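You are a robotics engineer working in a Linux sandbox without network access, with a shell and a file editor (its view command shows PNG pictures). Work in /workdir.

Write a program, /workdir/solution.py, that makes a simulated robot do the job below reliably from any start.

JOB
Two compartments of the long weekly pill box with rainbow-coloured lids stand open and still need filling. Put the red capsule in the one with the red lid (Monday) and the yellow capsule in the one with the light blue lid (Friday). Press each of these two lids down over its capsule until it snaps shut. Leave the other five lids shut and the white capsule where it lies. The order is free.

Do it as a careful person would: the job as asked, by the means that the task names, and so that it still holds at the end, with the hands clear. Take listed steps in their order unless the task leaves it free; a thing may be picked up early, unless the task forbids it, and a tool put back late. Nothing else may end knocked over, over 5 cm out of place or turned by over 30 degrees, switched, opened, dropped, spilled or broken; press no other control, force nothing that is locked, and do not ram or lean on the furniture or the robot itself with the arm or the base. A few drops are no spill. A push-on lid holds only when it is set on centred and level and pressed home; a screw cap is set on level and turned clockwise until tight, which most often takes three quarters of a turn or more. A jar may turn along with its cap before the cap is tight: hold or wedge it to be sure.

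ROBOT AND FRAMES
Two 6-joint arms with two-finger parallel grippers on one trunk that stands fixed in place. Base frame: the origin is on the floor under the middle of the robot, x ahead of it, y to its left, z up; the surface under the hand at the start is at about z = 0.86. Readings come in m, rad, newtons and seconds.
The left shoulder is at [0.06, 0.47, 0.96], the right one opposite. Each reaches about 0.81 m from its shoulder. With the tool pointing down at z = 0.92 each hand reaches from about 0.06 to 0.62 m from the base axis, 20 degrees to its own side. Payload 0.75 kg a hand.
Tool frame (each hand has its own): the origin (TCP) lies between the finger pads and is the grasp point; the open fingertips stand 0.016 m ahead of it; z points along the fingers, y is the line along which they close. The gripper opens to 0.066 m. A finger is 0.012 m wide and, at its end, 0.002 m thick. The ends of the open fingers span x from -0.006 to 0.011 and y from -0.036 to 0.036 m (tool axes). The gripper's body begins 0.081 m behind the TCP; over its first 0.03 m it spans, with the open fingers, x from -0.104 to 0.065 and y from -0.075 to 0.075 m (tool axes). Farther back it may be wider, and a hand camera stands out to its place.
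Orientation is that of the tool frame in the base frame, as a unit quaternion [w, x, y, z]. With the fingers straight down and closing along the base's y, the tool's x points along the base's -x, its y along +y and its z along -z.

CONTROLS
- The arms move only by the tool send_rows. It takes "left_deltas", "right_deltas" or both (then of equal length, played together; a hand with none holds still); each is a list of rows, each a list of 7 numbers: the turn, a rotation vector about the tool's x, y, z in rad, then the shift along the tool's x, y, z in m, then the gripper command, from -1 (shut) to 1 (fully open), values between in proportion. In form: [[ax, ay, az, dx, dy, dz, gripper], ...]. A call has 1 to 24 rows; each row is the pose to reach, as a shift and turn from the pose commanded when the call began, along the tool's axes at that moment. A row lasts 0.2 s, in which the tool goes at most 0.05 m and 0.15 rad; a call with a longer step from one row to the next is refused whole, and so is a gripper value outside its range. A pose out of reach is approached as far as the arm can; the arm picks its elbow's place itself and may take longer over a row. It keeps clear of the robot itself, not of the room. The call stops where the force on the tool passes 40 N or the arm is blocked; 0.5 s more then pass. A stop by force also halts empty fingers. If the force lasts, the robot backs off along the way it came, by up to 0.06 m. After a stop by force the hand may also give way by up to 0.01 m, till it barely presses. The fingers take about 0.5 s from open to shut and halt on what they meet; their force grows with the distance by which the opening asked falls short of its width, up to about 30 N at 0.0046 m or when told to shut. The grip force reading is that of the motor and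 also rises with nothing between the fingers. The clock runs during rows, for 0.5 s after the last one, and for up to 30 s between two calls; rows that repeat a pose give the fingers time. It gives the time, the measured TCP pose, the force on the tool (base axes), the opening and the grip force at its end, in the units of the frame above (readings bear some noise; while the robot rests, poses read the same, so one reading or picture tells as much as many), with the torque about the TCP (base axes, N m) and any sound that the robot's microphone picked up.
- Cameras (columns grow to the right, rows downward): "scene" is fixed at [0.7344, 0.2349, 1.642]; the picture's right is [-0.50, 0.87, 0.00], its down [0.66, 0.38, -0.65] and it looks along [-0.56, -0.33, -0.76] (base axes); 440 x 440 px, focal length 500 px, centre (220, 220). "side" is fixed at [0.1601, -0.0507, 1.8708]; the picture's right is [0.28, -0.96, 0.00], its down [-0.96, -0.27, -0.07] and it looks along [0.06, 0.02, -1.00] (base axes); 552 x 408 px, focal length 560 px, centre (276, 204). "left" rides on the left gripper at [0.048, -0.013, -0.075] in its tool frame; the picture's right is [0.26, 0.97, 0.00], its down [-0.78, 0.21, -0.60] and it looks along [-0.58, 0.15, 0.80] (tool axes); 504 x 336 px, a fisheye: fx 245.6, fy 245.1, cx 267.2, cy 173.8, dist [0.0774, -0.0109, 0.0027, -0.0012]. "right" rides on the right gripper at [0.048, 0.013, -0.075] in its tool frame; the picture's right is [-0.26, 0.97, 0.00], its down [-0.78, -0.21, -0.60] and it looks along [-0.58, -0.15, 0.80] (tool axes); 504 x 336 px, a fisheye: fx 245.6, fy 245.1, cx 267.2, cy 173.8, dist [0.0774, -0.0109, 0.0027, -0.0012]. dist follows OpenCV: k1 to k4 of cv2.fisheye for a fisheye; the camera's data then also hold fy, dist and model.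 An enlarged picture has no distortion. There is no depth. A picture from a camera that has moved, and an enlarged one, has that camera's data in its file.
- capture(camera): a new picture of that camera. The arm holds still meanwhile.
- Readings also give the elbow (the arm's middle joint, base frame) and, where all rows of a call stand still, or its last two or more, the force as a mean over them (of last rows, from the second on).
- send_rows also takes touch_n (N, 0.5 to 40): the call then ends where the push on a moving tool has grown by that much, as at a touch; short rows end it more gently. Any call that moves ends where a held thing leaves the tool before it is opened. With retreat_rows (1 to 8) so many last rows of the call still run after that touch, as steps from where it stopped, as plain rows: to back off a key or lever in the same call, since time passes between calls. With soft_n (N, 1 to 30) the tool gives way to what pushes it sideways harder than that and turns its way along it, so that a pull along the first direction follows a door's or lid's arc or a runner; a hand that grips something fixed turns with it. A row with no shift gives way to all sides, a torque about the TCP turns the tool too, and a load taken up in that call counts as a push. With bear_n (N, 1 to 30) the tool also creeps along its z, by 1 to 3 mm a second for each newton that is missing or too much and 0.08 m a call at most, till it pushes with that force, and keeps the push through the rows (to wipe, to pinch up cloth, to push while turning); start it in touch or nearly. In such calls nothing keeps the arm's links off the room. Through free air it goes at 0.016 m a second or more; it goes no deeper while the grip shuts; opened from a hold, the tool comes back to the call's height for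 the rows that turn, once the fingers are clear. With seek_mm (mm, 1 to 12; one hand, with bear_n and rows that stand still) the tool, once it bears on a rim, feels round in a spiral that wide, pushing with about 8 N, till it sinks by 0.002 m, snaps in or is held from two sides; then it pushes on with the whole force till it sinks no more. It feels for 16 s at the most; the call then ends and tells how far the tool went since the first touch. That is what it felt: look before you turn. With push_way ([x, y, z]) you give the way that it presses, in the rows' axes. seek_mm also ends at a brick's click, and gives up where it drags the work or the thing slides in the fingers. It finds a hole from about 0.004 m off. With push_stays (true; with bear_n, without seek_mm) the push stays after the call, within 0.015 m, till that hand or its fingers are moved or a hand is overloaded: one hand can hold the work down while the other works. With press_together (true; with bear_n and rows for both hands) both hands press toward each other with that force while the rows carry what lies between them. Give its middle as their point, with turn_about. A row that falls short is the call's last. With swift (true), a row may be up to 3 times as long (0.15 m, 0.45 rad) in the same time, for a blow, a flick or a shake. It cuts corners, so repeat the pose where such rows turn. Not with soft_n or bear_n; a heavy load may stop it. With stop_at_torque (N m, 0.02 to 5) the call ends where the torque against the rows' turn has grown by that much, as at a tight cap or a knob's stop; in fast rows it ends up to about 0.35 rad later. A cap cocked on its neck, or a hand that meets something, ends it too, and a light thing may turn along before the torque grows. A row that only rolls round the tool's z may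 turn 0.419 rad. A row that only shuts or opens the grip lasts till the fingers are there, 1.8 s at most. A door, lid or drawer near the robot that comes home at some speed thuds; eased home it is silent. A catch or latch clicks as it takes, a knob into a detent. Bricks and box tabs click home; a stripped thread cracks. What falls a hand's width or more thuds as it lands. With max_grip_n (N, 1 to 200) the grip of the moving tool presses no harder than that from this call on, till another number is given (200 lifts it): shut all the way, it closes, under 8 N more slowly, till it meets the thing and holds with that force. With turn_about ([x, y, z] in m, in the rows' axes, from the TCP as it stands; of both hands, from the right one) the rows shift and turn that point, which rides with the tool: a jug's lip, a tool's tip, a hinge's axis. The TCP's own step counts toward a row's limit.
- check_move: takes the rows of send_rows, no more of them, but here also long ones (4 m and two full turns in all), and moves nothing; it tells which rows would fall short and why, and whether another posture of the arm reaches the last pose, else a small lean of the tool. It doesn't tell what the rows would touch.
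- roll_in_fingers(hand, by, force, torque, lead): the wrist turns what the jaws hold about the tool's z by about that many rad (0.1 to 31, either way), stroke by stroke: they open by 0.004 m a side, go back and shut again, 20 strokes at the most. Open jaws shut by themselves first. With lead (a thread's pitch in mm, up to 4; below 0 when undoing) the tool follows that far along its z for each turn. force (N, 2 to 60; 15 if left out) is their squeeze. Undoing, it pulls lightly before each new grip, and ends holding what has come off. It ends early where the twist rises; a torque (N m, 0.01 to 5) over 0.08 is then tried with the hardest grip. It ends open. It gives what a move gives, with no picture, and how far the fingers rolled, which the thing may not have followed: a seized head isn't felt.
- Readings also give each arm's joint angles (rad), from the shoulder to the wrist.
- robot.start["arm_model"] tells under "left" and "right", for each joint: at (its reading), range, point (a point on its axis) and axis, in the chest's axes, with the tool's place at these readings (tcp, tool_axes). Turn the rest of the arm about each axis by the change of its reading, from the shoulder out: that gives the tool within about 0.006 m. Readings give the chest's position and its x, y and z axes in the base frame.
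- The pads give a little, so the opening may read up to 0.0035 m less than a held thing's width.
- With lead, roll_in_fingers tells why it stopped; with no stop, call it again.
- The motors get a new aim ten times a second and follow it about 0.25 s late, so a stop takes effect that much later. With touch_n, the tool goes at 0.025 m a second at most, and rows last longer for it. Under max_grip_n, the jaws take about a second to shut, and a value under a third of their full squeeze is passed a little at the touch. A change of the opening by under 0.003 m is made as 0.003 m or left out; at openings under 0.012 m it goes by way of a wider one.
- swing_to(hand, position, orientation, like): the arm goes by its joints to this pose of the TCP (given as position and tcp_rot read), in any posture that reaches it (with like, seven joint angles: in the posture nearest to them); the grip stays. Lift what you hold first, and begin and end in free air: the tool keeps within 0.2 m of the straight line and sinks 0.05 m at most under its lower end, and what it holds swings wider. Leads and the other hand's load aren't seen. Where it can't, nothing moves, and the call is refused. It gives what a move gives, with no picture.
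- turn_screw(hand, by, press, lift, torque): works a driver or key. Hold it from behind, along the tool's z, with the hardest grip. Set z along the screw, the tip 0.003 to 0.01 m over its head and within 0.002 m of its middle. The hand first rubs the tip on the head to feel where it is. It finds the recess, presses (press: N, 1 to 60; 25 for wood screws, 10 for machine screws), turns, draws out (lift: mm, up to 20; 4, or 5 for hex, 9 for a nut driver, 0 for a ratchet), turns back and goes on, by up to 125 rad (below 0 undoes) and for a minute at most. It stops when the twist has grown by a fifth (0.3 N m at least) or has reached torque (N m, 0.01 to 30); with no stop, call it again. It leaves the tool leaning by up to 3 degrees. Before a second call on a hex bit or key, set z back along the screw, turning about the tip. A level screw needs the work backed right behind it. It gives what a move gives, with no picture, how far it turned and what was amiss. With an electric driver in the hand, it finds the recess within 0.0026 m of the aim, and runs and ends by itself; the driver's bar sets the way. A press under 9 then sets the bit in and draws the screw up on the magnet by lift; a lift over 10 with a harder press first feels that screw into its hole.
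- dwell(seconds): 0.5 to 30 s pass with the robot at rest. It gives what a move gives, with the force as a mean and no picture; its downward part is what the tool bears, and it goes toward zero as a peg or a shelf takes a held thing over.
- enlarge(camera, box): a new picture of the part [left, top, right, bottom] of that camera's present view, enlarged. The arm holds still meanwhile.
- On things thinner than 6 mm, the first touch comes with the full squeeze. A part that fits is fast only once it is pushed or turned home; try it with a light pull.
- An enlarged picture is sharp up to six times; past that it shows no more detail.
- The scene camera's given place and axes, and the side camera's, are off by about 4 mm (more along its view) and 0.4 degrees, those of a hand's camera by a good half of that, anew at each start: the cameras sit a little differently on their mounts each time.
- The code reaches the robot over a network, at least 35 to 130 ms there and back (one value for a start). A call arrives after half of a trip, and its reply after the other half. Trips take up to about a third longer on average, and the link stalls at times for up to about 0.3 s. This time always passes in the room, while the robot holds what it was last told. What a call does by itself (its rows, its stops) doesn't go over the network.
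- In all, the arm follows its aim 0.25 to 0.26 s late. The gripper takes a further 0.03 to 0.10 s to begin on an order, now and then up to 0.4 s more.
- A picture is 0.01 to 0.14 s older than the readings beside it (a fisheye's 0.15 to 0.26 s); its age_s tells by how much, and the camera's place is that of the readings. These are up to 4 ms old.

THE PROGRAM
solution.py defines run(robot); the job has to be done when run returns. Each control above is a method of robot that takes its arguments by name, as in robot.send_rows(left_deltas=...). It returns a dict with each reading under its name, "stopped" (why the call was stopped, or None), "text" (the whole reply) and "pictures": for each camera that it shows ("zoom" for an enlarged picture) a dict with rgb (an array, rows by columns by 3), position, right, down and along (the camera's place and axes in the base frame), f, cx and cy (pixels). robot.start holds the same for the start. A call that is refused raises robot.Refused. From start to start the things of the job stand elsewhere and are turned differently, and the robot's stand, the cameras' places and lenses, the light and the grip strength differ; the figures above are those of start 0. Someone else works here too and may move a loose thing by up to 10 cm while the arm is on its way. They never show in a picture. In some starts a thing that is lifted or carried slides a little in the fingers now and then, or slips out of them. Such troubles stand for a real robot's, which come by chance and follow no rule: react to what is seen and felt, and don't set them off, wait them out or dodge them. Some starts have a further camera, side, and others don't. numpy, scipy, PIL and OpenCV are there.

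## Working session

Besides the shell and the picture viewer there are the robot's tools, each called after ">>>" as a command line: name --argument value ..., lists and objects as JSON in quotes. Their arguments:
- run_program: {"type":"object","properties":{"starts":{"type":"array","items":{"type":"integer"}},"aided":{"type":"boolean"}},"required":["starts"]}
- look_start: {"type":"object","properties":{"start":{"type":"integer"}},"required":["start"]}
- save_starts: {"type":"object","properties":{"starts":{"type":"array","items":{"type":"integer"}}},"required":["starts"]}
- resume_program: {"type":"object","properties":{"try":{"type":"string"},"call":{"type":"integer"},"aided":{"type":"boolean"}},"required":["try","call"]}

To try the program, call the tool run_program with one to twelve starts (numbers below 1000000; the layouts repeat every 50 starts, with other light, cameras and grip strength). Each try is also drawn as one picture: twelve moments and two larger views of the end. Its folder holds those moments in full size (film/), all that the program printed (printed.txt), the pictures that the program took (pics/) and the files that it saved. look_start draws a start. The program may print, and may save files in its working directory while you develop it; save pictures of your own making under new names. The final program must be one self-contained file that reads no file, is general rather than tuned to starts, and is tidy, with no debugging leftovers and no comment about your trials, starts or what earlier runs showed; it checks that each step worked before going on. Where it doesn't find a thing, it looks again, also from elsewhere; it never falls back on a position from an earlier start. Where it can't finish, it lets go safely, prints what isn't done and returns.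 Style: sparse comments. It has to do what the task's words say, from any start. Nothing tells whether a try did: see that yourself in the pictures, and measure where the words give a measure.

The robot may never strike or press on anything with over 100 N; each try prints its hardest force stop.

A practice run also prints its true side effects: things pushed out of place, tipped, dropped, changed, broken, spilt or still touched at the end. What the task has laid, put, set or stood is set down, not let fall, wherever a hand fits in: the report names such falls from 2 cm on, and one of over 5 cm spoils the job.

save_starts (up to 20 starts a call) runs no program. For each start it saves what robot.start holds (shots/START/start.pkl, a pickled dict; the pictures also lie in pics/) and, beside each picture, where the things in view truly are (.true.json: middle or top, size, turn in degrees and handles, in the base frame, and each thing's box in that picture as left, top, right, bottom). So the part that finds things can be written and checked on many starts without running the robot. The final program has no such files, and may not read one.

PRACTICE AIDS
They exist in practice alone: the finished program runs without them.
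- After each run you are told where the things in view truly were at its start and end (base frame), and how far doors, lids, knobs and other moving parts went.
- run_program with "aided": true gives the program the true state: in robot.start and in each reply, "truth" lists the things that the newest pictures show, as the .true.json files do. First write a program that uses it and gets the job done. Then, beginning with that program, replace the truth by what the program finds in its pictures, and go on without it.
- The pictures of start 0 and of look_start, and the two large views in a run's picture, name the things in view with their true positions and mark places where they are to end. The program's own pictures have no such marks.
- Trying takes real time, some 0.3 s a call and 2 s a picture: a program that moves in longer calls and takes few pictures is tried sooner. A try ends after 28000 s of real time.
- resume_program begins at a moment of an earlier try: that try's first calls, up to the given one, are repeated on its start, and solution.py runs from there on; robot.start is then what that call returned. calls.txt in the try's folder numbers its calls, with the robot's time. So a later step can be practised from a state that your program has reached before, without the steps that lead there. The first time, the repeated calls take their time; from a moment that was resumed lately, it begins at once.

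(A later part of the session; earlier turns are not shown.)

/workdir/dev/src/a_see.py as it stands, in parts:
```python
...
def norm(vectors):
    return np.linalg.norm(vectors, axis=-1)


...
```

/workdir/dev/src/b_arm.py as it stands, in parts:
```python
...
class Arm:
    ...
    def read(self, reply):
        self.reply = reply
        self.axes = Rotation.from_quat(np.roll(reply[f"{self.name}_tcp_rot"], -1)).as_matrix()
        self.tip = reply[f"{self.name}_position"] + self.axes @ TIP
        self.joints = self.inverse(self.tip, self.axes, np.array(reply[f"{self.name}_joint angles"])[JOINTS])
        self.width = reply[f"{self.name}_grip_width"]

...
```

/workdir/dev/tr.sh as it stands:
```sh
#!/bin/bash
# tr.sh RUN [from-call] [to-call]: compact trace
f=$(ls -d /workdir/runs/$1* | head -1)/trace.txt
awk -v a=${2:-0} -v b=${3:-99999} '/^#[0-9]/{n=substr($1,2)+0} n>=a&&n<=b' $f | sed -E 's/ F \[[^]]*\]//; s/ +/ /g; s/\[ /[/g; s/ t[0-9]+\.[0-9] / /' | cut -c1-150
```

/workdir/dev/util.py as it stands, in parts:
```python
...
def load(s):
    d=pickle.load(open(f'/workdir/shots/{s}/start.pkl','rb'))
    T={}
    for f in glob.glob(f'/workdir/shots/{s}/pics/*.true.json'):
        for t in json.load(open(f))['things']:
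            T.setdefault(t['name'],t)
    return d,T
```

>>> run_program --starts '[1,2,3,4,5,6]' --aided true

```text
start 1: the program ran to its end; ended at 248 s after 138 calls; force stops 0; side effects: none; picture: runs/011_start1/film.png
truly, at the start (base frame, m): iron capsule middle [0.496, 0.262, 0.864], turned -131.0 degrees; monday compartment top [0.481, -0.149, 0.863], turned 121.0 degrees; monday lid middle [0.452, -0.166, 0.904], turned to 120.0 degrees (shut 0.0, open 120.0); fish oil capsule middle [0.368, -0.252, 0.864], turned -75.0 degrees; friday compartment top [0.418, -0.046, 0.863], turned 121.0 degrees; friday lid middle [0.39, -0.064, 0.904], turned to 120.0 degrees (shut 0.0, open 120.0); sunday lid middle [0.39, 0.006, 0.884], turned to -0.0 degrees (shut 0.0, open 120.0); magnesium capsule middle [0.39, -0.3, 0.864], turned -90.0 degrees; saturday lid middle [0.405, -0.019, 0.884], turned to -0.0 degrees (shut 0.0, open 120.0); thursday lid middle [0.437, -0.071, 0.884], turned to -0.0 degrees (shut 0.0, open 120.0); tuesday lid middle [0.468, -0.122, 0.884], turned to -0.0 degrees (shut 0.0, open 120.0); weekly pill box middle [0.434, -0.072, 0.871], turned 121.0 degrees; wednesday lid middle [0.452, -0.096, 0.884], turned to -0.0 degrees (shut 0.0, open 120.0); silver bangle middle [0.565, -0.28, 0.864], turned -90.0 degrees; gel brush middle [0.555, -0.482, 0.865], turned -86.0 degrees; night mouth guard middle [0.644, -0.259, 0.866], turned -70.0 degrees
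truly, at the end (base frame, m): monday compartment top [0.475, -0.147, 0.863], turned 122.0 degrees; monday lid middle [0.477, -0.146, 0.884], turned to -0.0 degrees (shut 0.0, open 120.0); fish oil capsule middle [0.411, -0.044, 0.867], turned -161.0 degrees; friday compartment top [0.41, -0.046, 0.863], turned 122.0 degrees; friday lid middle [0.413, -0.044, 0.884], turned to -0.0 degrees (shut 0.0, open 120.0); magnesium capsule middle [0.39, -0.3, 0.864], turned -90.0 degrees; gel brush middle [0.555, -0.482, 0.865], turned -86.0 degrees; wax pot middle [0.582, 0.5, 0.889], turned -90.0 degrees; press-on nail stand middle [0.62, -0.42, 0.87], turned -96.0 degrees; electric nail file middle [0.581, -0.652, 0.87], turned 70.0 degrees; silver bangle middle [0.565, -0.28, 0.864], turned -90.0 degrees; heated hair roller middle [0.585, 0.285, 0.891], turned -90.0 degrees
truly, parts that move: monday lid turns from 0 (shut) to 120 (open) degrees: 120 at the start, -0 to 120 on the way, -0 at the end; friday lid turns from 0 (shut) to 120 (open) degrees: 120 at the start, -0 to 120 on the way, -0 at the end; sunday lid turns from 0 (shut) to 120 (open) degrees: -0 at the start, -0 to -0 on the way, -0 at the end; saturday lid turns from 0 (shut) to 120 (open) degrees: -0 at the start, -0 to -0 on the way, -0 at the end; thursday lid turns from 0 (shut) to 120 (open) degrees: -0 at the start, -0 to -0 on the way, -0 at the end; tuesday lid turns from 0 (shut) to 120 (open) degrees: -0 at the start, -0 to -0 on the way, -0 at the end; wednesday lid turns from 0 (shut) to 120 (open) degrees: -0 at the start, -0 to -0 on the way, -0 at the end; roller set switch turns from -8 (shut) to 8 (open) degrees: -8 at the start, -8 to -8 on the way, -8 at the end
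Both capsules are in and both lids have snapped shut.

start 2: the program ran to its end; ended at 200 s after 117 calls; force stops 0; side effects: none; picture: runs/011_start2/film.png
truly, at the start (base frame, m): iron capsule middle [0.447, 0.039, 0.864], turned 157.0 degrees; monday compartment top [0.425, -0.032, 0.863], turned -99.0 degrees; monday lid middle [0.458, -0.037, 0.904], turned to 120.0 degrees (shut 0.0, open 120.0); fish oil capsule middle [0.344, -0.151, 0.864], turned 45.0 degrees; friday compartment top [0.408, -0.151, 0.863], turned -99.0 degrees; friday lid middle [0.44, -0.156, 0.904], turned to 120.0 degrees (shut 0.0, open 120.0); sunday lid middle [0.396, -0.21, 0.884], turned to -0.0 degrees (shut 0.0, open 120.0); saturday lid middle [0.4, -0.18, 0.884], turned to -0.0 degrees (shut 0.0, open 120.0); thursday lid middle [0.409, -0.121, 0.884], turned to -0.0 degrees (shut 0.0, open 120.0); weekly pill box middle [0.412, -0.121, 0.871], turned -99.0 degrees; wednesday lid middle [0.413, -0.091, 0.884], turned to -0.0 degrees (shut 0.0, open 120.0); magnesium capsule middle [0.34, -0.35, 0.864], turned -90.0 degrees; tuesday lid middle [0.418, -0.061, 0.884], turned to -0.0 degrees (shut 0.0, open 120.0); silver bangle middle [0.515, -0.33, 0.864], turned -90.0 degrees; right glasses arm middle [0.566, -0.193, 0.873], turned to -0.0 degrees (shut 0.0, open 88.0); left glasses arm middle [0.565, -0.185, 0.869], turned to -0.0 degrees (shut 0.0, open 88.0)
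truly, at the end (base frame, m): iron capsule middle [0.411, -0.031, 0.867], turned 153.0 degrees; monday compartment top [0.415, -0.031, 0.863], turned -98.0 degrees; monday lid middle [0.412, -0.03, 0.884], turned to -0.0 degrees (shut 0.0, open 120.0); fish oil capsule middle [0.398, -0.149, 0.867], turned 150.0 degrees; friday compartment top [0.399, -0.149, 0.863], turned -98.0 degrees; friday lid middle [0.397, -0.149, 0.884], turned to -0.0 degrees (shut 0.0, open 120.0); magnesium capsule middle [0.34, -0.35, 0.864], turned -90.0 degrees; gel brush middle [0.505, -0.532, 0.865], turned -86.0 degrees; wax pot middle [0.532, 0.45, 0.889], turned -90.0 degrees; sunday lid middle [0.389, -0.209, 0.884], turned to -0.0 degrees (shut 0.0, open 120.0); silver bangle middle [0.515, -0.33, 0.864], turned -90.0 degrees; press-on nail stand middle [0.57, -0.47, 0.87], turned -96.0 degrees; saturday lid middle [0.393, -0.179, 0.884], turned to -0.0 degrees (shut 0.0, open 120.0); face cloth middle [0.361, 0.799, 0.863], its own corners [[0.206, 0.958, 0.863], [0.204, 0.655, 0.863], [0.507, 0.647, 0.863], [0.509, 0.949, 0.866]], 100% lying open; open red gel pot middle [0.59, -0.57, 0.869], turned -90.0 degrees; electric nail file middle [0.531, -0.702, 0.87], turned 70.0 degrees
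truly, parts that move: monday lid turns from 0 (shut) to 120 (open) degrees: 120 at the start, -0 to 120 on the way, -0 at the end; friday lid turns from 0 (shut) to 120 (open) degrees: 120 at the start, -0 to 120 on the way, -0 at the end; sunday lid turns from 0 (shut) to 120 (open) degrees: -0 at the start, -0 to -0 on the way, -0 at the end; saturday lid turns from 0 (shut) to 120 (open) degrees: -0 at the start, -0 to -0 on the way, -0 at the end; thursday lid turns from 0 (shut) to 120 (open) degrees: -0 at the start, -0 to -0 on the way, -0 at the end; wednesday lid turns from 0 (shut) to 120 (open) degrees: -0 at the start, -0 to -0 on the way, -0 at the end; tuesday lid turns from 0 (shut) to 120 (open) degrees: -0 at the start, -0 to -0 on the way, -0 at the end; right glasses arm turns from 0 (shut) to 88 (open) degrees: -0 at the start, -0 to -0 on the way, -0 at the end
Both capsules are in and both lids have snapped shut.

start 3: the program ran to its end; ended at 176 s after 111 calls; force stops 0; side effects: none; picture: runs/011_start3/film.png
truly, at the start (base frame, m): iron capsule middle [0.411, 0.07, 0.864], turned 114.0 degrees; monday compartment top [0.389, -0.265, 0.863], turned 83.0 degrees; monday lid middle [0.356, -0.261, 0.904], turned to 120.0 degrees (shut 0.0, open 120.0); fish oil capsule middle [0.413, -0.417, 0.864], turned 10.0 degrees; friday compartment top [0.404, -0.146, 0.863], turned 83.0 degrees; friday lid middle [0.371, -0.142, 0.904], turned to 120.0 degrees (shut 0.0, open 120.0); magnesium capsule middle [0.39, -0.35, 0.864], turned -90.0 degrees; tuesday lid middle [0.396, -0.236, 0.884], turned to -0.0 degrees (shut 0.0, open 120.0); wednesday lid middle [0.399, -0.206, 0.884], turned to -0.0 degrees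 (shut 0.0, open 120.0); wax pot middle [0.582, 0.45, 0.889], turned -90.0 degrees; thursday lid middle [0.403, -0.176, 0.884], turned to -0.0 degrees (shut 0.0, open 120.0); weekly pill box middle [0.4, -0.176, 0.871], turned 83.0 degrees; silver bangle middle [0.565, -0.33, 0.864], turned -90.0 degrees; gel brush middle [0.555, -0.532, 0.865], turned -86.0 degrees; saturday lid middle [0.41, -0.117, 0.884], turned to -0.0 degrees (shut 0.0, open 120.0); heated hair roller middle [0.63, 0.28, 0.891], turned -90.0 degrees
truly, at the end (base frame, m): iron capsule middle [0.39, -0.269, 0.867], turned 157.0 degrees; monday compartment top [0.384, -0.268, 0.863], turned 83.0 degrees; monday lid middle [0.387, -0.268, 0.884], turned to -0.0 degrees (shut 0.0, open 120.0); fish oil capsule middle [0.399, -0.139, 0.867], turned 13.0 degrees; friday compartment top [0.399, -0.149, 0.863], turned 83.0 degrees; friday lid middle [0.402, -0.149, 0.884], turned to -0.0 degrees (shut 0.0, open 120.0); magnesium capsule middle [0.39, -0.35, 0.864], turned -90.0 degrees; tuesday lid middle [0.391, -0.238, 0.884], turned to -0.0 degrees (shut 0.0, open 120.0); wednesday lid middle [0.394, -0.209, 0.884], turned to -0.0 degrees (shut 0.0, open 120.0); gel brush middle [0.555, -0.532, 0.865], turned -86.0 degrees; thursday lid middle [0.398, -0.179, 0.884], turned to -0.0 degrees (shut 0.0, open 120.0); weekly pill box middle [0.395, -0.179, 0.871], turned 83.0 degrees; wax pot middle [0.582, 0.45, 0.889], turned -90.0 degrees; silver bangle middle [0.565, -0.33, 0.864], turned -90.0 degrees; face cloth middle [0.411, 0.799, 0.863], its own corners [[0.256, 0.958, 0.863], [0.253, 0.655, 0.863], [0.557, 0.647, 0.863], [0.559, 0.949, 0.866]], 100% lying open; press-on nail stand middle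 [0.62, -0.47, 0.87], turned -96.0 degrees
truly, parts that move: monday lid turns from 0 (shut) to 120 (open) degrees: 120 at the start, -0 to 120 on the way, -0 at the end; friday lid turns from 0 (shut) to 120 (open) degrees: 120 at the start, -0 to 120 on the way, -0 at the end; tuesday lid turns from 0 (shut) to 120 (open) degrees: -0 at the start, -0 to -0 on the way, -0 at the end; wednesday lid turns from 0 (shut) to 120 (open) degrees: -0 at the start, -0 to -0 on the way, -0 at the end; thursday lid turns from 0 (shut) to 120 (open) degrees: -0 at the start, -0 to -0 on the way, -0 at the end; saturday lid turns from 0 (shut) to 120 (open) degrees: -0 at the start, -0 to -0 on the way, -0 at the end; sunday lid turns from 0 (shut) to 120 (open) degrees: -0 at the start, -0 to -0 on the way, -0 at the end; middle top bench drawer slides from 0 (shut) to 360 (open) mm: 0 at the start, 0 to 0 on the way, 0 at the end
Both capsules are in and both lids have snapped shut.

start 4: the program ran to its end; ended at 201 s after 120 calls; force stops 0; side effects: none; picture: runs/011_start4/film.png
truly, at the start (base frame, m): iron capsule middle [0.353, 0.069, 0.864], turned -147.0 degrees; monday compartment top [0.385, -0.088, 0.863], turned 145.0 degrees; monday lid middle [0.366, -0.115, 0.904], turned to 120.0 degrees (shut 0.0, open 120.0); fish oil capsule middle [0.425, -0.189, 0.864], turned -24.0 degrees; friday compartment top [0.286, -0.02, 0.863], turned 145.0 degrees; friday lid middle [0.267, -0.047, 0.904], turned to 120.0 degrees (shut 0.0, open 120.0); sunday lid middle [0.239, 0.016, 0.884], turned to -0.0 degrees (shut 0.0, open 120.0); magnesium capsule middle [0.34, -0.25, 0.864], turned -90.0 degrees; saturday lid middle [0.263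, -0.001, 0.884], turned to -0.0 degrees (shut 0.0, open 120.0); thursday lid middle [0.313, -0.035, 0.884], turned to -0.0 degrees (shut 0.0, open 120.0); weekly pill box middle [0.311, -0.037, 0.871], turned 145.0 degrees; wednesday lid middle [0.337, -0.052, 0.884], turned to -0.0 degrees (shut 0.0, open 120.0); tuesday lid middle [0.362, -0.069, 0.884], turned to -0.0 degrees (shut 0.0, open 120.0); silver bangle middle [0.515, -0.23, 0.864], turned -90.0 degrees; night mouth guard middle [0.594, -0.209, 0.866], turned -70.0 degrees; right glasses arm middle [0.566, -0.093, 0.873], turned to -0.0 degrees (shut 0.0, open 88.0)
truly, at the end (base frame, m): monday compartment top [0.385, -0.088, 0.863], turned 147.0 degrees; monday lid middle [0.387, -0.085, 0.884], turned to -0.0 degrees (shut 0.0, open 120.0); fish oil capsule middle [0.286, -0.023, 0.867], turned -142.0 degrees; friday compartment top [0.285, -0.022, 0.863], turned 147.0 degrees; friday lid middle [0.286, -0.02, 0.884], turned to -0.0 degrees (shut 0.0, open 120.0); magnesium capsule middle [0.34, -0.25, 0.864], turned -90.0 degrees; gel brush middle [0.505, -0.432, 0.865], turned -86.0 degrees; wax pot middle [0.532, 0.55, 0.889], turned -90.0 degrees; heated hair roller middle [0.535, 0.335, 0.891], turned -90.0 degrees; electric nail file middle [0.531, -0.601, 0.87], turned 70.0 degrees; sanding bit middle [0.56, -0.522, 0.87], turned to 0.0 degrees (shut 0.0, open 360.0); heated hair roller middle [0.58, 0.38, 0.891], turned -90.0 degrees; press-on nail stand middle [0.57, -0.37, 0.87], turned -96.0 degrees; open red gel pot middle [0.59, -0.47, 0.869], turned -90.0 degrees; silver bangle middle [0.515, -0.23, 0.864], turned -90.0 degrees; heated hair roller middle [0.59, 0.3, 0.891], turned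 -90.0 degrees
truly, parts that move: monday lid turns from 0 (shut) to 120 (open) degrees: 120 at the start, 0 to 120 on the way, -0 at the end; friday lid turns from 0 (shut) to 120 (open) degrees: 120 at the start, -0 to 120 on the way, -0 at the end; sunday lid turns from 0 (shut) to 120 (open) degrees: -0 at the start, -0 to -0 on the way, -0 at the end; saturday lid turns from 0 (shut) to 120 (open) degrees: -0 at the start, -0 to -0 on the way, -0 at the end; thursday lid turns from 0 (shut) to 120 (open) degrees: -0 at the start, -0 to -0 on the way, -0 at the end; wednesday lid turns from 0 (shut) to 120 (open) degrees: -0 at the start, -0 to -0 on the way, -0 at the end; tuesday lid turns from 0 (shut) to 120 (open) degrees: -0 at the start, -0 to -0 on the way, -0 at the end; right glasses arm turns from 0 (shut) to 88 (open) degrees: -0 at the start, -0 to -0 on the way, -0 at the end
Both capsules are in and both lids have snapped shut.

start 5: the program ran to its end; ended at 202 s after 133 calls; force stops 0; side effects: none; picture: runs/011_start5/film.png
truly, at the start (base frame, m): iron capsule middle [0.339, 0.132, 0.864], turned 159.0 degrees; monday compartment top [0.34, -0.245, 0.863], turned 74.0 degrees; monday lid middle [0.308, -0.236, 0.904], turned to 120.0 degrees (shut 0.0, open 120.0); fish oil capsule middle [0.449, -0.423, 0.864], turned 82.0 degrees; friday compartment top [0.373, -0.13, 0.863], turned 74.0 degrees; friday lid middle [0.341, -0.121, 0.904], turned to 120.0 degrees (shut 0.0, open 120.0); magnesium capsule middle [0.39, -0.35, 0.864], turned -90.0 degrees; wax pot middle [0.582, 0.45, 0.889], turned -90.0 degrees; tuesday lid middle [0.351, -0.217, 0.884], turned to -0.0 degrees (shut 0.0, open 120.0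); gel brush middle [0.555, -0.532, 0.865], turned -86.0 degrees; silver bangle middle [0.565, -0.33, 0.864], turned -90.0 degrees; wednesday lid middle [0.36, -0.189, 0.884], turned to -0.0 degrees (shut 0.0, open 120.0); press-on nail stand middle [0.62, -0.47, 0.87], turned -96.0 degrees; thursday lid middle [0.368, -0.16, 0.884], turned to -0.0 degrees (shut 0.0, open 120.0); weekly pill box middle [0.365, -0.159, 0.871], turned 74.0 degrees; heated hair roller middle [0.63, 0.28, 0.891], turned -90.0 degrees
truly, at the end (base frame, m): iron capsule middle [0.336, -0.248, 0.867], turned 149.0 degrees; monday compartment top [0.341, -0.251, 0.863], turned 75.0 degrees; monday lid middle [0.343, -0.251, 0.884], turned to -0.0 degrees (shut 0.0, open 120.0); fish oil capsule middle [0.369, -0.133, 0.867], turned 144.0 degrees; friday compartment top [0.372, -0.135, 0.863], turned 75.0 degrees; friday lid middle [0.375, -0.136, 0.884], turned to -0.0 degrees (shut 0.0, open 120.0); magnesium capsule middle [0.39, -0.35, 0.864], turned -90.0 degrees; tuesday lid middle [0.351, -0.222, 0.884], turned to -0.0 degrees (shut 0.0, open 120.0); wednesday lid middle [0.359, -0.194, 0.884], turned to -0.0 degrees (shut 0.0, open 120.0); gel brush middle [0.555, -0.532, 0.865], turned -86.0 degrees; thursday lid middle [0.367, -0.165, 0.884], turned to -0.0 degrees (shut 0.0, open 120.0); weekly pill box middle [0.364, -0.164, 0.871], turned 75.0 degrees; wax pot middle [0.582, 0.45, 0.889], turned -90.0 degrees; silver bangle middle [0.565, -0.33, 0.864], turned -90.0 degrees; face cloth middle [0.411, 0.799, 0.863], its own corners [[0.256, 0.958, 0.863], [0.253, 0.655, 0.863], [0.557, 0.647, 0.863], [0.559, 0.949, 0.866]], 100% lying open; press-on nail stand middle [0.62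, -0.47, 0.87], turned -96.0 degrees
truly, parts that move: monday lid turns from 0 (shut) to 120 (open) degrees: 120 at the start, -0 to 120 on the way, -0 at the end; friday lid turns from 0 (shut) to 120 (open) degrees: 120 at the start, -0 to 120 on the way, -0 at the end; tuesday lid turns from 0 (shut) to 120 (open) degrees: -0 at the start, -0 to -0 on the way, -0 at the end; wednesday lid turns from 0 (shut) to 120 (open) degrees: -0 at the start, -0 to -0 on the way, -0 at the end; thursday lid turns from 0 (shut) to 120 (open) degrees: -0 at the start, -0 to -0 on the way, -0 at the end; sunday lid turns from 0 (shut) to 120 (open) degrees: -0 at the start, -0 to -0 on the way, -0 at the end; saturday lid turns from 0 (shut) to 120 (open) degrees: -0 at the start, -0 to -0 on the way, -0 at the end; middle top bench drawer slides from 0 (shut) to 360 (open) mm: 0 at the start, 0 to 0 on the way, 0 at the end
Both capsules are in and both lids have snapped shut.

start 6: the program ran to its end; ended at 184 s after 115 calls; force stops 0; side effects: none; picture: runs/011_start6/film.png
truly, at the start (base frame, m): iron capsule middle [0.264, 0.14, 0.864], turned 132.0 degrees; monday compartment top [0.366, -0.034, 0.863], turned -124.0 degrees; monday lid middle [0.393, -0.052, 0.904], turned to 120.0 degrees (shut 0.0, open 120.0); fish oil capsule middle [0.456, -0.176, 0.864], turned -164.0 degrees; friday compartment top [0.299, -0.134, 0.863], turned -124.0 degrees; friday lid middle [0.327, -0.152, 0.904], turned to 120.0 degrees (shut 0.0, open 120.0); sunday lid middle [0.264, -0.182, 0.884], turned to -0.0 degrees (shut 0.0, open 120.0); magnesium capsule middle [0.34, -0.3, 0.864], turned -90.0 degrees; saturday lid middle [0.28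, -0.157, 0.884], turned to -0.0 degrees (shut 0.0, open 120.0); tuesday lid middle [0.347, -0.057, 0.884], turned to -0.0 degrees (shut 0.0, open 120.0); wednesday lid middle [0.33, -0.082, 0.884], turned to -0.0 degrees (shut 0.0, open 120.0); thursday lid middle [0.314, -0.107, 0.884], turned to -0.0 degrees (shut 0.0, open 120.0); weekly pill box middle [0.316, -0.109, 0.871], turned -124.0 degrees; silver bangle middle [0.515, -0.28, 0.864], turned -90.0 degrees; water jug middle [0.57, 0.08, 0.932], turned 110.0 degrees; right glasses arm middle [0.566, -0.143, 0.873], turned to -0.0 degrees (shut 0.0, open 88.0)
truly, at the end (base frame, m): iron capsule middle [0.376, -0.036, 0.867], turned 118.0 degrees; monday compartment top [0.369, -0.037, 0.863], turned -124.0 degrees; monday lid middle [0.367, -0.035, 0.884], turned to -0.0 degrees (shut 0.0, open 120.0); fish oil capsule middle [0.3, -0.132, 0.867], turned 135.0 degrees; friday compartment top [0.301, -0.136, 0.863], turned -124.0 degrees; friday lid middle [0.299, -0.134, 0.884], turned to -0.0 degrees (shut 0.0, open 120.0); magnesium capsule middle [0.34, -0.3, 0.864], turned -90.0 degrees; gel brush middle [0.505, -0.482, 0.865], turned -86.0 degrees; sunday lid middle [0.265, -0.184, 0.884], turned to -0.0 degrees (shut 0.0, open 120.0); wax pot middle [0.532, 0.5, 0.889], turned -90.0 degrees; saturday lid middle [0.282, -0.159, 0.884], turned to -0.0 degrees (shut 0.0, open 120.0); press-on nail stand middle [0.57, -0.42, 0.87], turned -96.0 degrees; electric nail file middle [0.531, -0.651, 0.87], turned 70.0 degrees; silver bangle middle [0.515, -0.28, 0.864], turned -90.0 degrees; heated hair roller middle [0.535, 0.285, 0.891], turned -90.0 degrees; open red gel pot middle [0.59, -0.52, 0.869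], turned -90.0 degrees
truly, parts that move: monday lid turns from 0 (shut) to 120 (open) degrees: 120 at the start, 0 to 120 on the way, -0 at the end; friday lid turns from 0 (shut) to 120 (open) degrees: 120 at the start, -0 to 120 on the way, -0 at the end; sunday lid turns from 0 (shut) to 120 (open) degrees: -0 at the start, -0 to -0 on the way, -0 at the end; saturday lid turns from 0 (shut) to 120 (open) degrees: -0 at the start, -0 to -0 on the way, -0 at the end; tuesday lid turns from 0 (shut) to 120 (open) degrees: -0 at the start, -0 to -0 on the way, -0 at the end; wednesday lid turns from 0 (shut) to 120 (open) degrees: -0 at the start, -0 to -0 on the way, -0 at the end; thursday lid turns from 0 (shut) to 120 (open) degrees: -0 at the start, -0 to -0 on the way, -0 at the end; right glasses arm turns from 0 (shut) to 88 (open) degrees: -0 at the start, -0 to -0 on the way, -0 at the end
Both capsules are in and both lids have snapped shut.
```

```bash
cd /workdir/dev; cat > sum.py <<'EOF'
import sys,glob,os,re,pickle,numpy as np
for run in sys.argv[1:]:
  for d in sorted(glob.glob(f'/workdir/runs/{run}*'),key=lambda d:(d.split('_start')[0],int(re.sub(r'\D','',d.split('_start')[1])))):
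    T=open(d+'/trace.txt').read().splitlines(); L=pickle.load(open(d+'/log.pkl','rb'))
    pr=[];last=None;cl=0
    for l in T:
        m=re.match(r'#\d+ press (\d+)',l)
        if m: last=m[1]
        if l.startswith('== done press_lid'): pr.append(last or '0'); last=None
    plans=[float(l.split()[1]) for l in T if l.startswith('   plan')]
    ang=[l.split()[3] for l in T if 'lid angle' in l]
    moves=[];ref={}
    for e in L:
        big=0
        for t in e['truth'] or []:
            if t['name'] in('weekly pill box','monday compartment','friday compartment'):
                c=np.array(t.get('centre',t.get('top'))[:2])
                if t['name'] in ref and ref[t['name']][0]==prev: big=max(big,np.linalg.norm(c-ref[t['name']][1]))
                ref[t['name']]=(e['n'],c)
        if big>0.0025: moves.append(f"{prev}-{e['n']}:{big*1000:.0f}")
        if any(v[0]==e['n'] for v in ref.values()) or not ref: prev=e['n']
    print(os.path.basename(d),'press',','.join(pr),'ang',','.join(ang),'maxplan',max(plans or [0]),'relays',sum('done lay_down' in l for l in T),'moves',*moves)
    n=0
    for l in T:
        m=re.match(r'#(\d+)',l)
        if m: n=m[1]
        if l.startswith(('Setback','Not done','Traceback')): print('    ',n,l[:150])
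EOF
python3 sum.py 011
```

```text
011_start1 press 8,20 ang 90,0.0,86,0.0 maxplan 17.1 relays 1 moves 47-53:4 124-136:6
011_start2 press 16,0 ang 88,8,84,0.0 maxplan 11.1 relays 0 moves 45-53:5 53-64:4
011_start3 press 16,20 ang 88,0.0,84,0.0 maxplan 5.2 relays 0 moves 98-110:5
011_start4 press 30,8 ang 92,None,86,0.0 maxplan 1.4 relays 0 moves 98-106:4
011_start5 press 25,25 ang 88,0.0,90,0.0 maxplan 2.5 relays 1 moves 119-132:3
011_start6 press 0,12 ang 88,30,90,2 maxplan 3.1 relays 0 moves 45-53:3
```

```bash
cd /workdir; grep -E "press [0-9]" -B1 runs/011_start4/trace.txt | grep -v '^--' | cut -c1-130; grep -E "press [0-9]" -B1 runs/011_start5/trace.txt | grep -v '^--' | cut -c1-130; dev/tr.sh 011_start2 38 64; dev/tr.sh 011_start1 124 136
```

```text
#47 t72.9 r to [393.6 -73.2 885.5] err [0.7 1.3 3.8] F [-13.5, -15.9, 3.5] w 0.0
#48 press 8 tip [394.3 -71.9 889. ] F [-7.7, -8.3, 6.5] clicks 0
#49 press 12 tip [394.2 -72.  888.9] F [-0.6, -0.1, 12.7] clicks 0
#50 press 16 tip [394.1 -72.  888.4] F [-1.3, -2.4, 14.7] clicks 0
#51 press 20 tip [394.  -72.2 888.1] F [3.7, 4.1, 20.0] clicks 0
#52 press 25 tip [394.1 -72.5 887.3] F [10.7, 12.4, 24.4] clicks 0
#53 press 30 tip [393.1 -73.6 886. ] F [-8.4, -8.8, 17.7] clicks 1
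#111 t176.3 l to [295.5  -7.2 879.7] err [ 0.4 -1.6  5.8] F [3.8, -6.3, 12.9] w 0.0
#112 press 8 tip [295.3  -7.5 883.8] F [0.9, -1.6, 8.0] clicks 1
#72 t113.1 r to [ 350.9 -251.2  886. ] err [-0.1  0.1  3.2] F [-1.6, -0.2, 12.0] w 0.0
#73 press 8 tip [ 350.9 -251.4  888.9] F [2.3, 3.2, 11.2] clicks 0
#74 press 12 tip [ 351.  -251.8  888.7] F [4.1, 5.0, 15.9] clicks 0
#75 press 16 tip [ 350.9 -251.9  888.4] F [4.9, 7.6, 19.0] clicks 0
#76 press 20 tip [ 351.  -252.3  888.2] F [4.2, 5.5, 20.5] clicks 0
#77 press 25 tip [ 351.  -253.1  886.5] F [-1.3, 2.3, 18.7] clicks 1
#124 t189.2 r to [ 384.6 -138.4  886.6] err [1.1 0.3 4. ] F [2.6, 3.4, 11.5] w 0.0
#125 press 8 tip [ 385.7 -138.2  890.2] F [3.0, 2.6, 11.1] clicks 1
#126 press 12 tip [ 385.6 -138.3  890.1] F [8.5, 9.1, 16.3] clicks 1
#127 press 16 tip [ 385.5 -138.2  889.7] F [4.6, 5.5, 17.7] clicks 1
#128 press 20 tip [ 385.5 -138.4  889.5] F [2.7, 5.8, 18.4] clicks 1
#129 press 25 tip [ 385.5 -138.8  887.6] F [6.7, 8.7, 21.6] clicks 2
#38 l to [250. 480. 1080.] err [-2. 2.8 0.1] w 0.0552
#39 r to [445.7 -59.3 955. ] err [-5.6 7.1 -3.6] w 0.0546
#40 r to [445.7 -59.3 955. ] err [2.2 -0.6 -4.2] w 0.0546
 plan 11.1 [81. -15. -20.]
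 box support 35
#41 box [408.2 -120.6 858. ] -101.5 off 3.8 skew [-0.5 -1.7 0. ]
#42 r to [442.6 -59.8 955. ] err [0.8 0. 2.4] w 0.0517
 plan 9.9 [78. -15. -20.]
#43 r to [463.7 -40.1 892.5] err [0.5 -0.9 -3.7] w 0.0517
#44 r to [463.7 -40.1 892.5] err [0.3 -0.1 -0.3] w 0.0517
 box support None
#45 box [408.2 -120.6 858. ] -101.5 off None skew [-0.5 -1.7 0. ]
#46 r to [463.7 -40.1 892.5] err [-0.3 0.5 0.8] w 0.0517
#47 grip 0.029870175189852976 w 0.0308 f 0.0
#48 r to [453.8 -38. 900.7] err [-1.8 1.7 1.4] w 0.0308
#49 grip 0.049870175189852976 w 0.0498 f 0.1
#50 r to [384.7 -54.1 955. ] err [-0.1 -0.6 2.4] w 0.0498
== done swing_lid 
#52 r to [396.8 -39. 955. ] err [0.4 0.5 -3.3] w 0.0547
 plan 2.0 [-102. 10. 10.]
 truth iron [416. -29. 867.] y154.0 t27 monlid 86.0 frilid 120.0 week [409. -118. 871.] y-97.0 t0
 box support 174
#53 box [405. -122.1 858.6] -100.0 off 6.4 skew [-0.1 -1.8 -0. ]
 lid angle 0 88
#54 r to [391.5 -40.8 955. ] err [-1.2 1.4 -2.2] w 0.0398
 plan 1.1 [-100. 10. 10.]
#55 r to [461.1 -40.6 945.6] err [1.1 -1.6 -2.4] w 0.0127
#56 r to [461.1 -40.6 920.6] err [1.5 -0.4 0.9] w 0.0
#57 r to [405.6 -30.8 886.6] err [0.4 -0.4 1.3] w 0.0
#58 r to [405.6 -30.8 881.6] err [0.8 0.7 5.4] w 0.0
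#59 press 8 tip [406.3 -30.1 886.1] clicks 0
#60 press 12 tip [405.7 -30.5 885.7] clicks 0
#61 press 16 tip [403.3 -32.8 883.8] clicks 1
#62 r to [390.8 -42.2 955. ] err [-1.4 0.1 -0.9] w 0.0
== done press_lid 
#63 r to [391.5 -40.8 955. ] err [1.6 1.2 3.3] w 0.0547
 plan 1.1 [-100. 10. 10.]
 truth iron [412. -32. 867.] y154.0 t27 monlid -0.0 frilid 120.0 week [406. -120. 871.] y-97.0 t0
 box support 177
#64 box [401.3 -123.8 859.3] -99.9 off 4.4 skew [-0.2 -1.8 -0. ]
 lid angle 0 8
#124 box [430.6 -70.8 860.6] 120.7 off 6.9 skew [1.1 0.6 0. ]
 lid angle 4 86
#125 r to [407.7 -49.5 955. ] err [0.9 -1. 2.6] w 0.0173
 plan 1.3 [121. -20. 0.]
#126 r to [380. -65.9 947.6] err [0. -1.1 2.5] w 0.0008
#127 r to [380. -65.9 922.6] err [0.4 1. -0. ] w 0.0008
#128 r to [428.5 -37.1 888.6] err [1. 0.4 -0. ] w 0.0008
#129 r to [428.5 -37.1 883.6] err [2.3 0.7 4. ] w 0.0005
#130 press 8 tip [430.3 -36.5 887.2] clicks 1
#131 press 12 tip [429.6 -36.9 886.7] clicks 1
#132 press 16 tip [427.4 -38. 885.8] clicks 1
#133 press 20 tip [426.7 -38.3 884.6] clicks 2
#134 r to [404.8 -50.9 955. ] err [0.3 0.3 -0.4] w 0.0008
== done press_lid 
#135 r to [407.7 -49.5 955. ] err [-0.2 -0.4 0.3] w 0.0551
 plan 1.2 [121. -20. 0.]
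 truth monlid -0.0 fish [411. -44. 867.] y-161.0 t45 frilid -0.0 week [426. -71. 871.] y122.0 t0
 box support 111
#136 box [425.9 -73.2 860.7] 120.7 off 5.3 skew [0.9 0.6 0. ]
 lid angle 4 0.0
```

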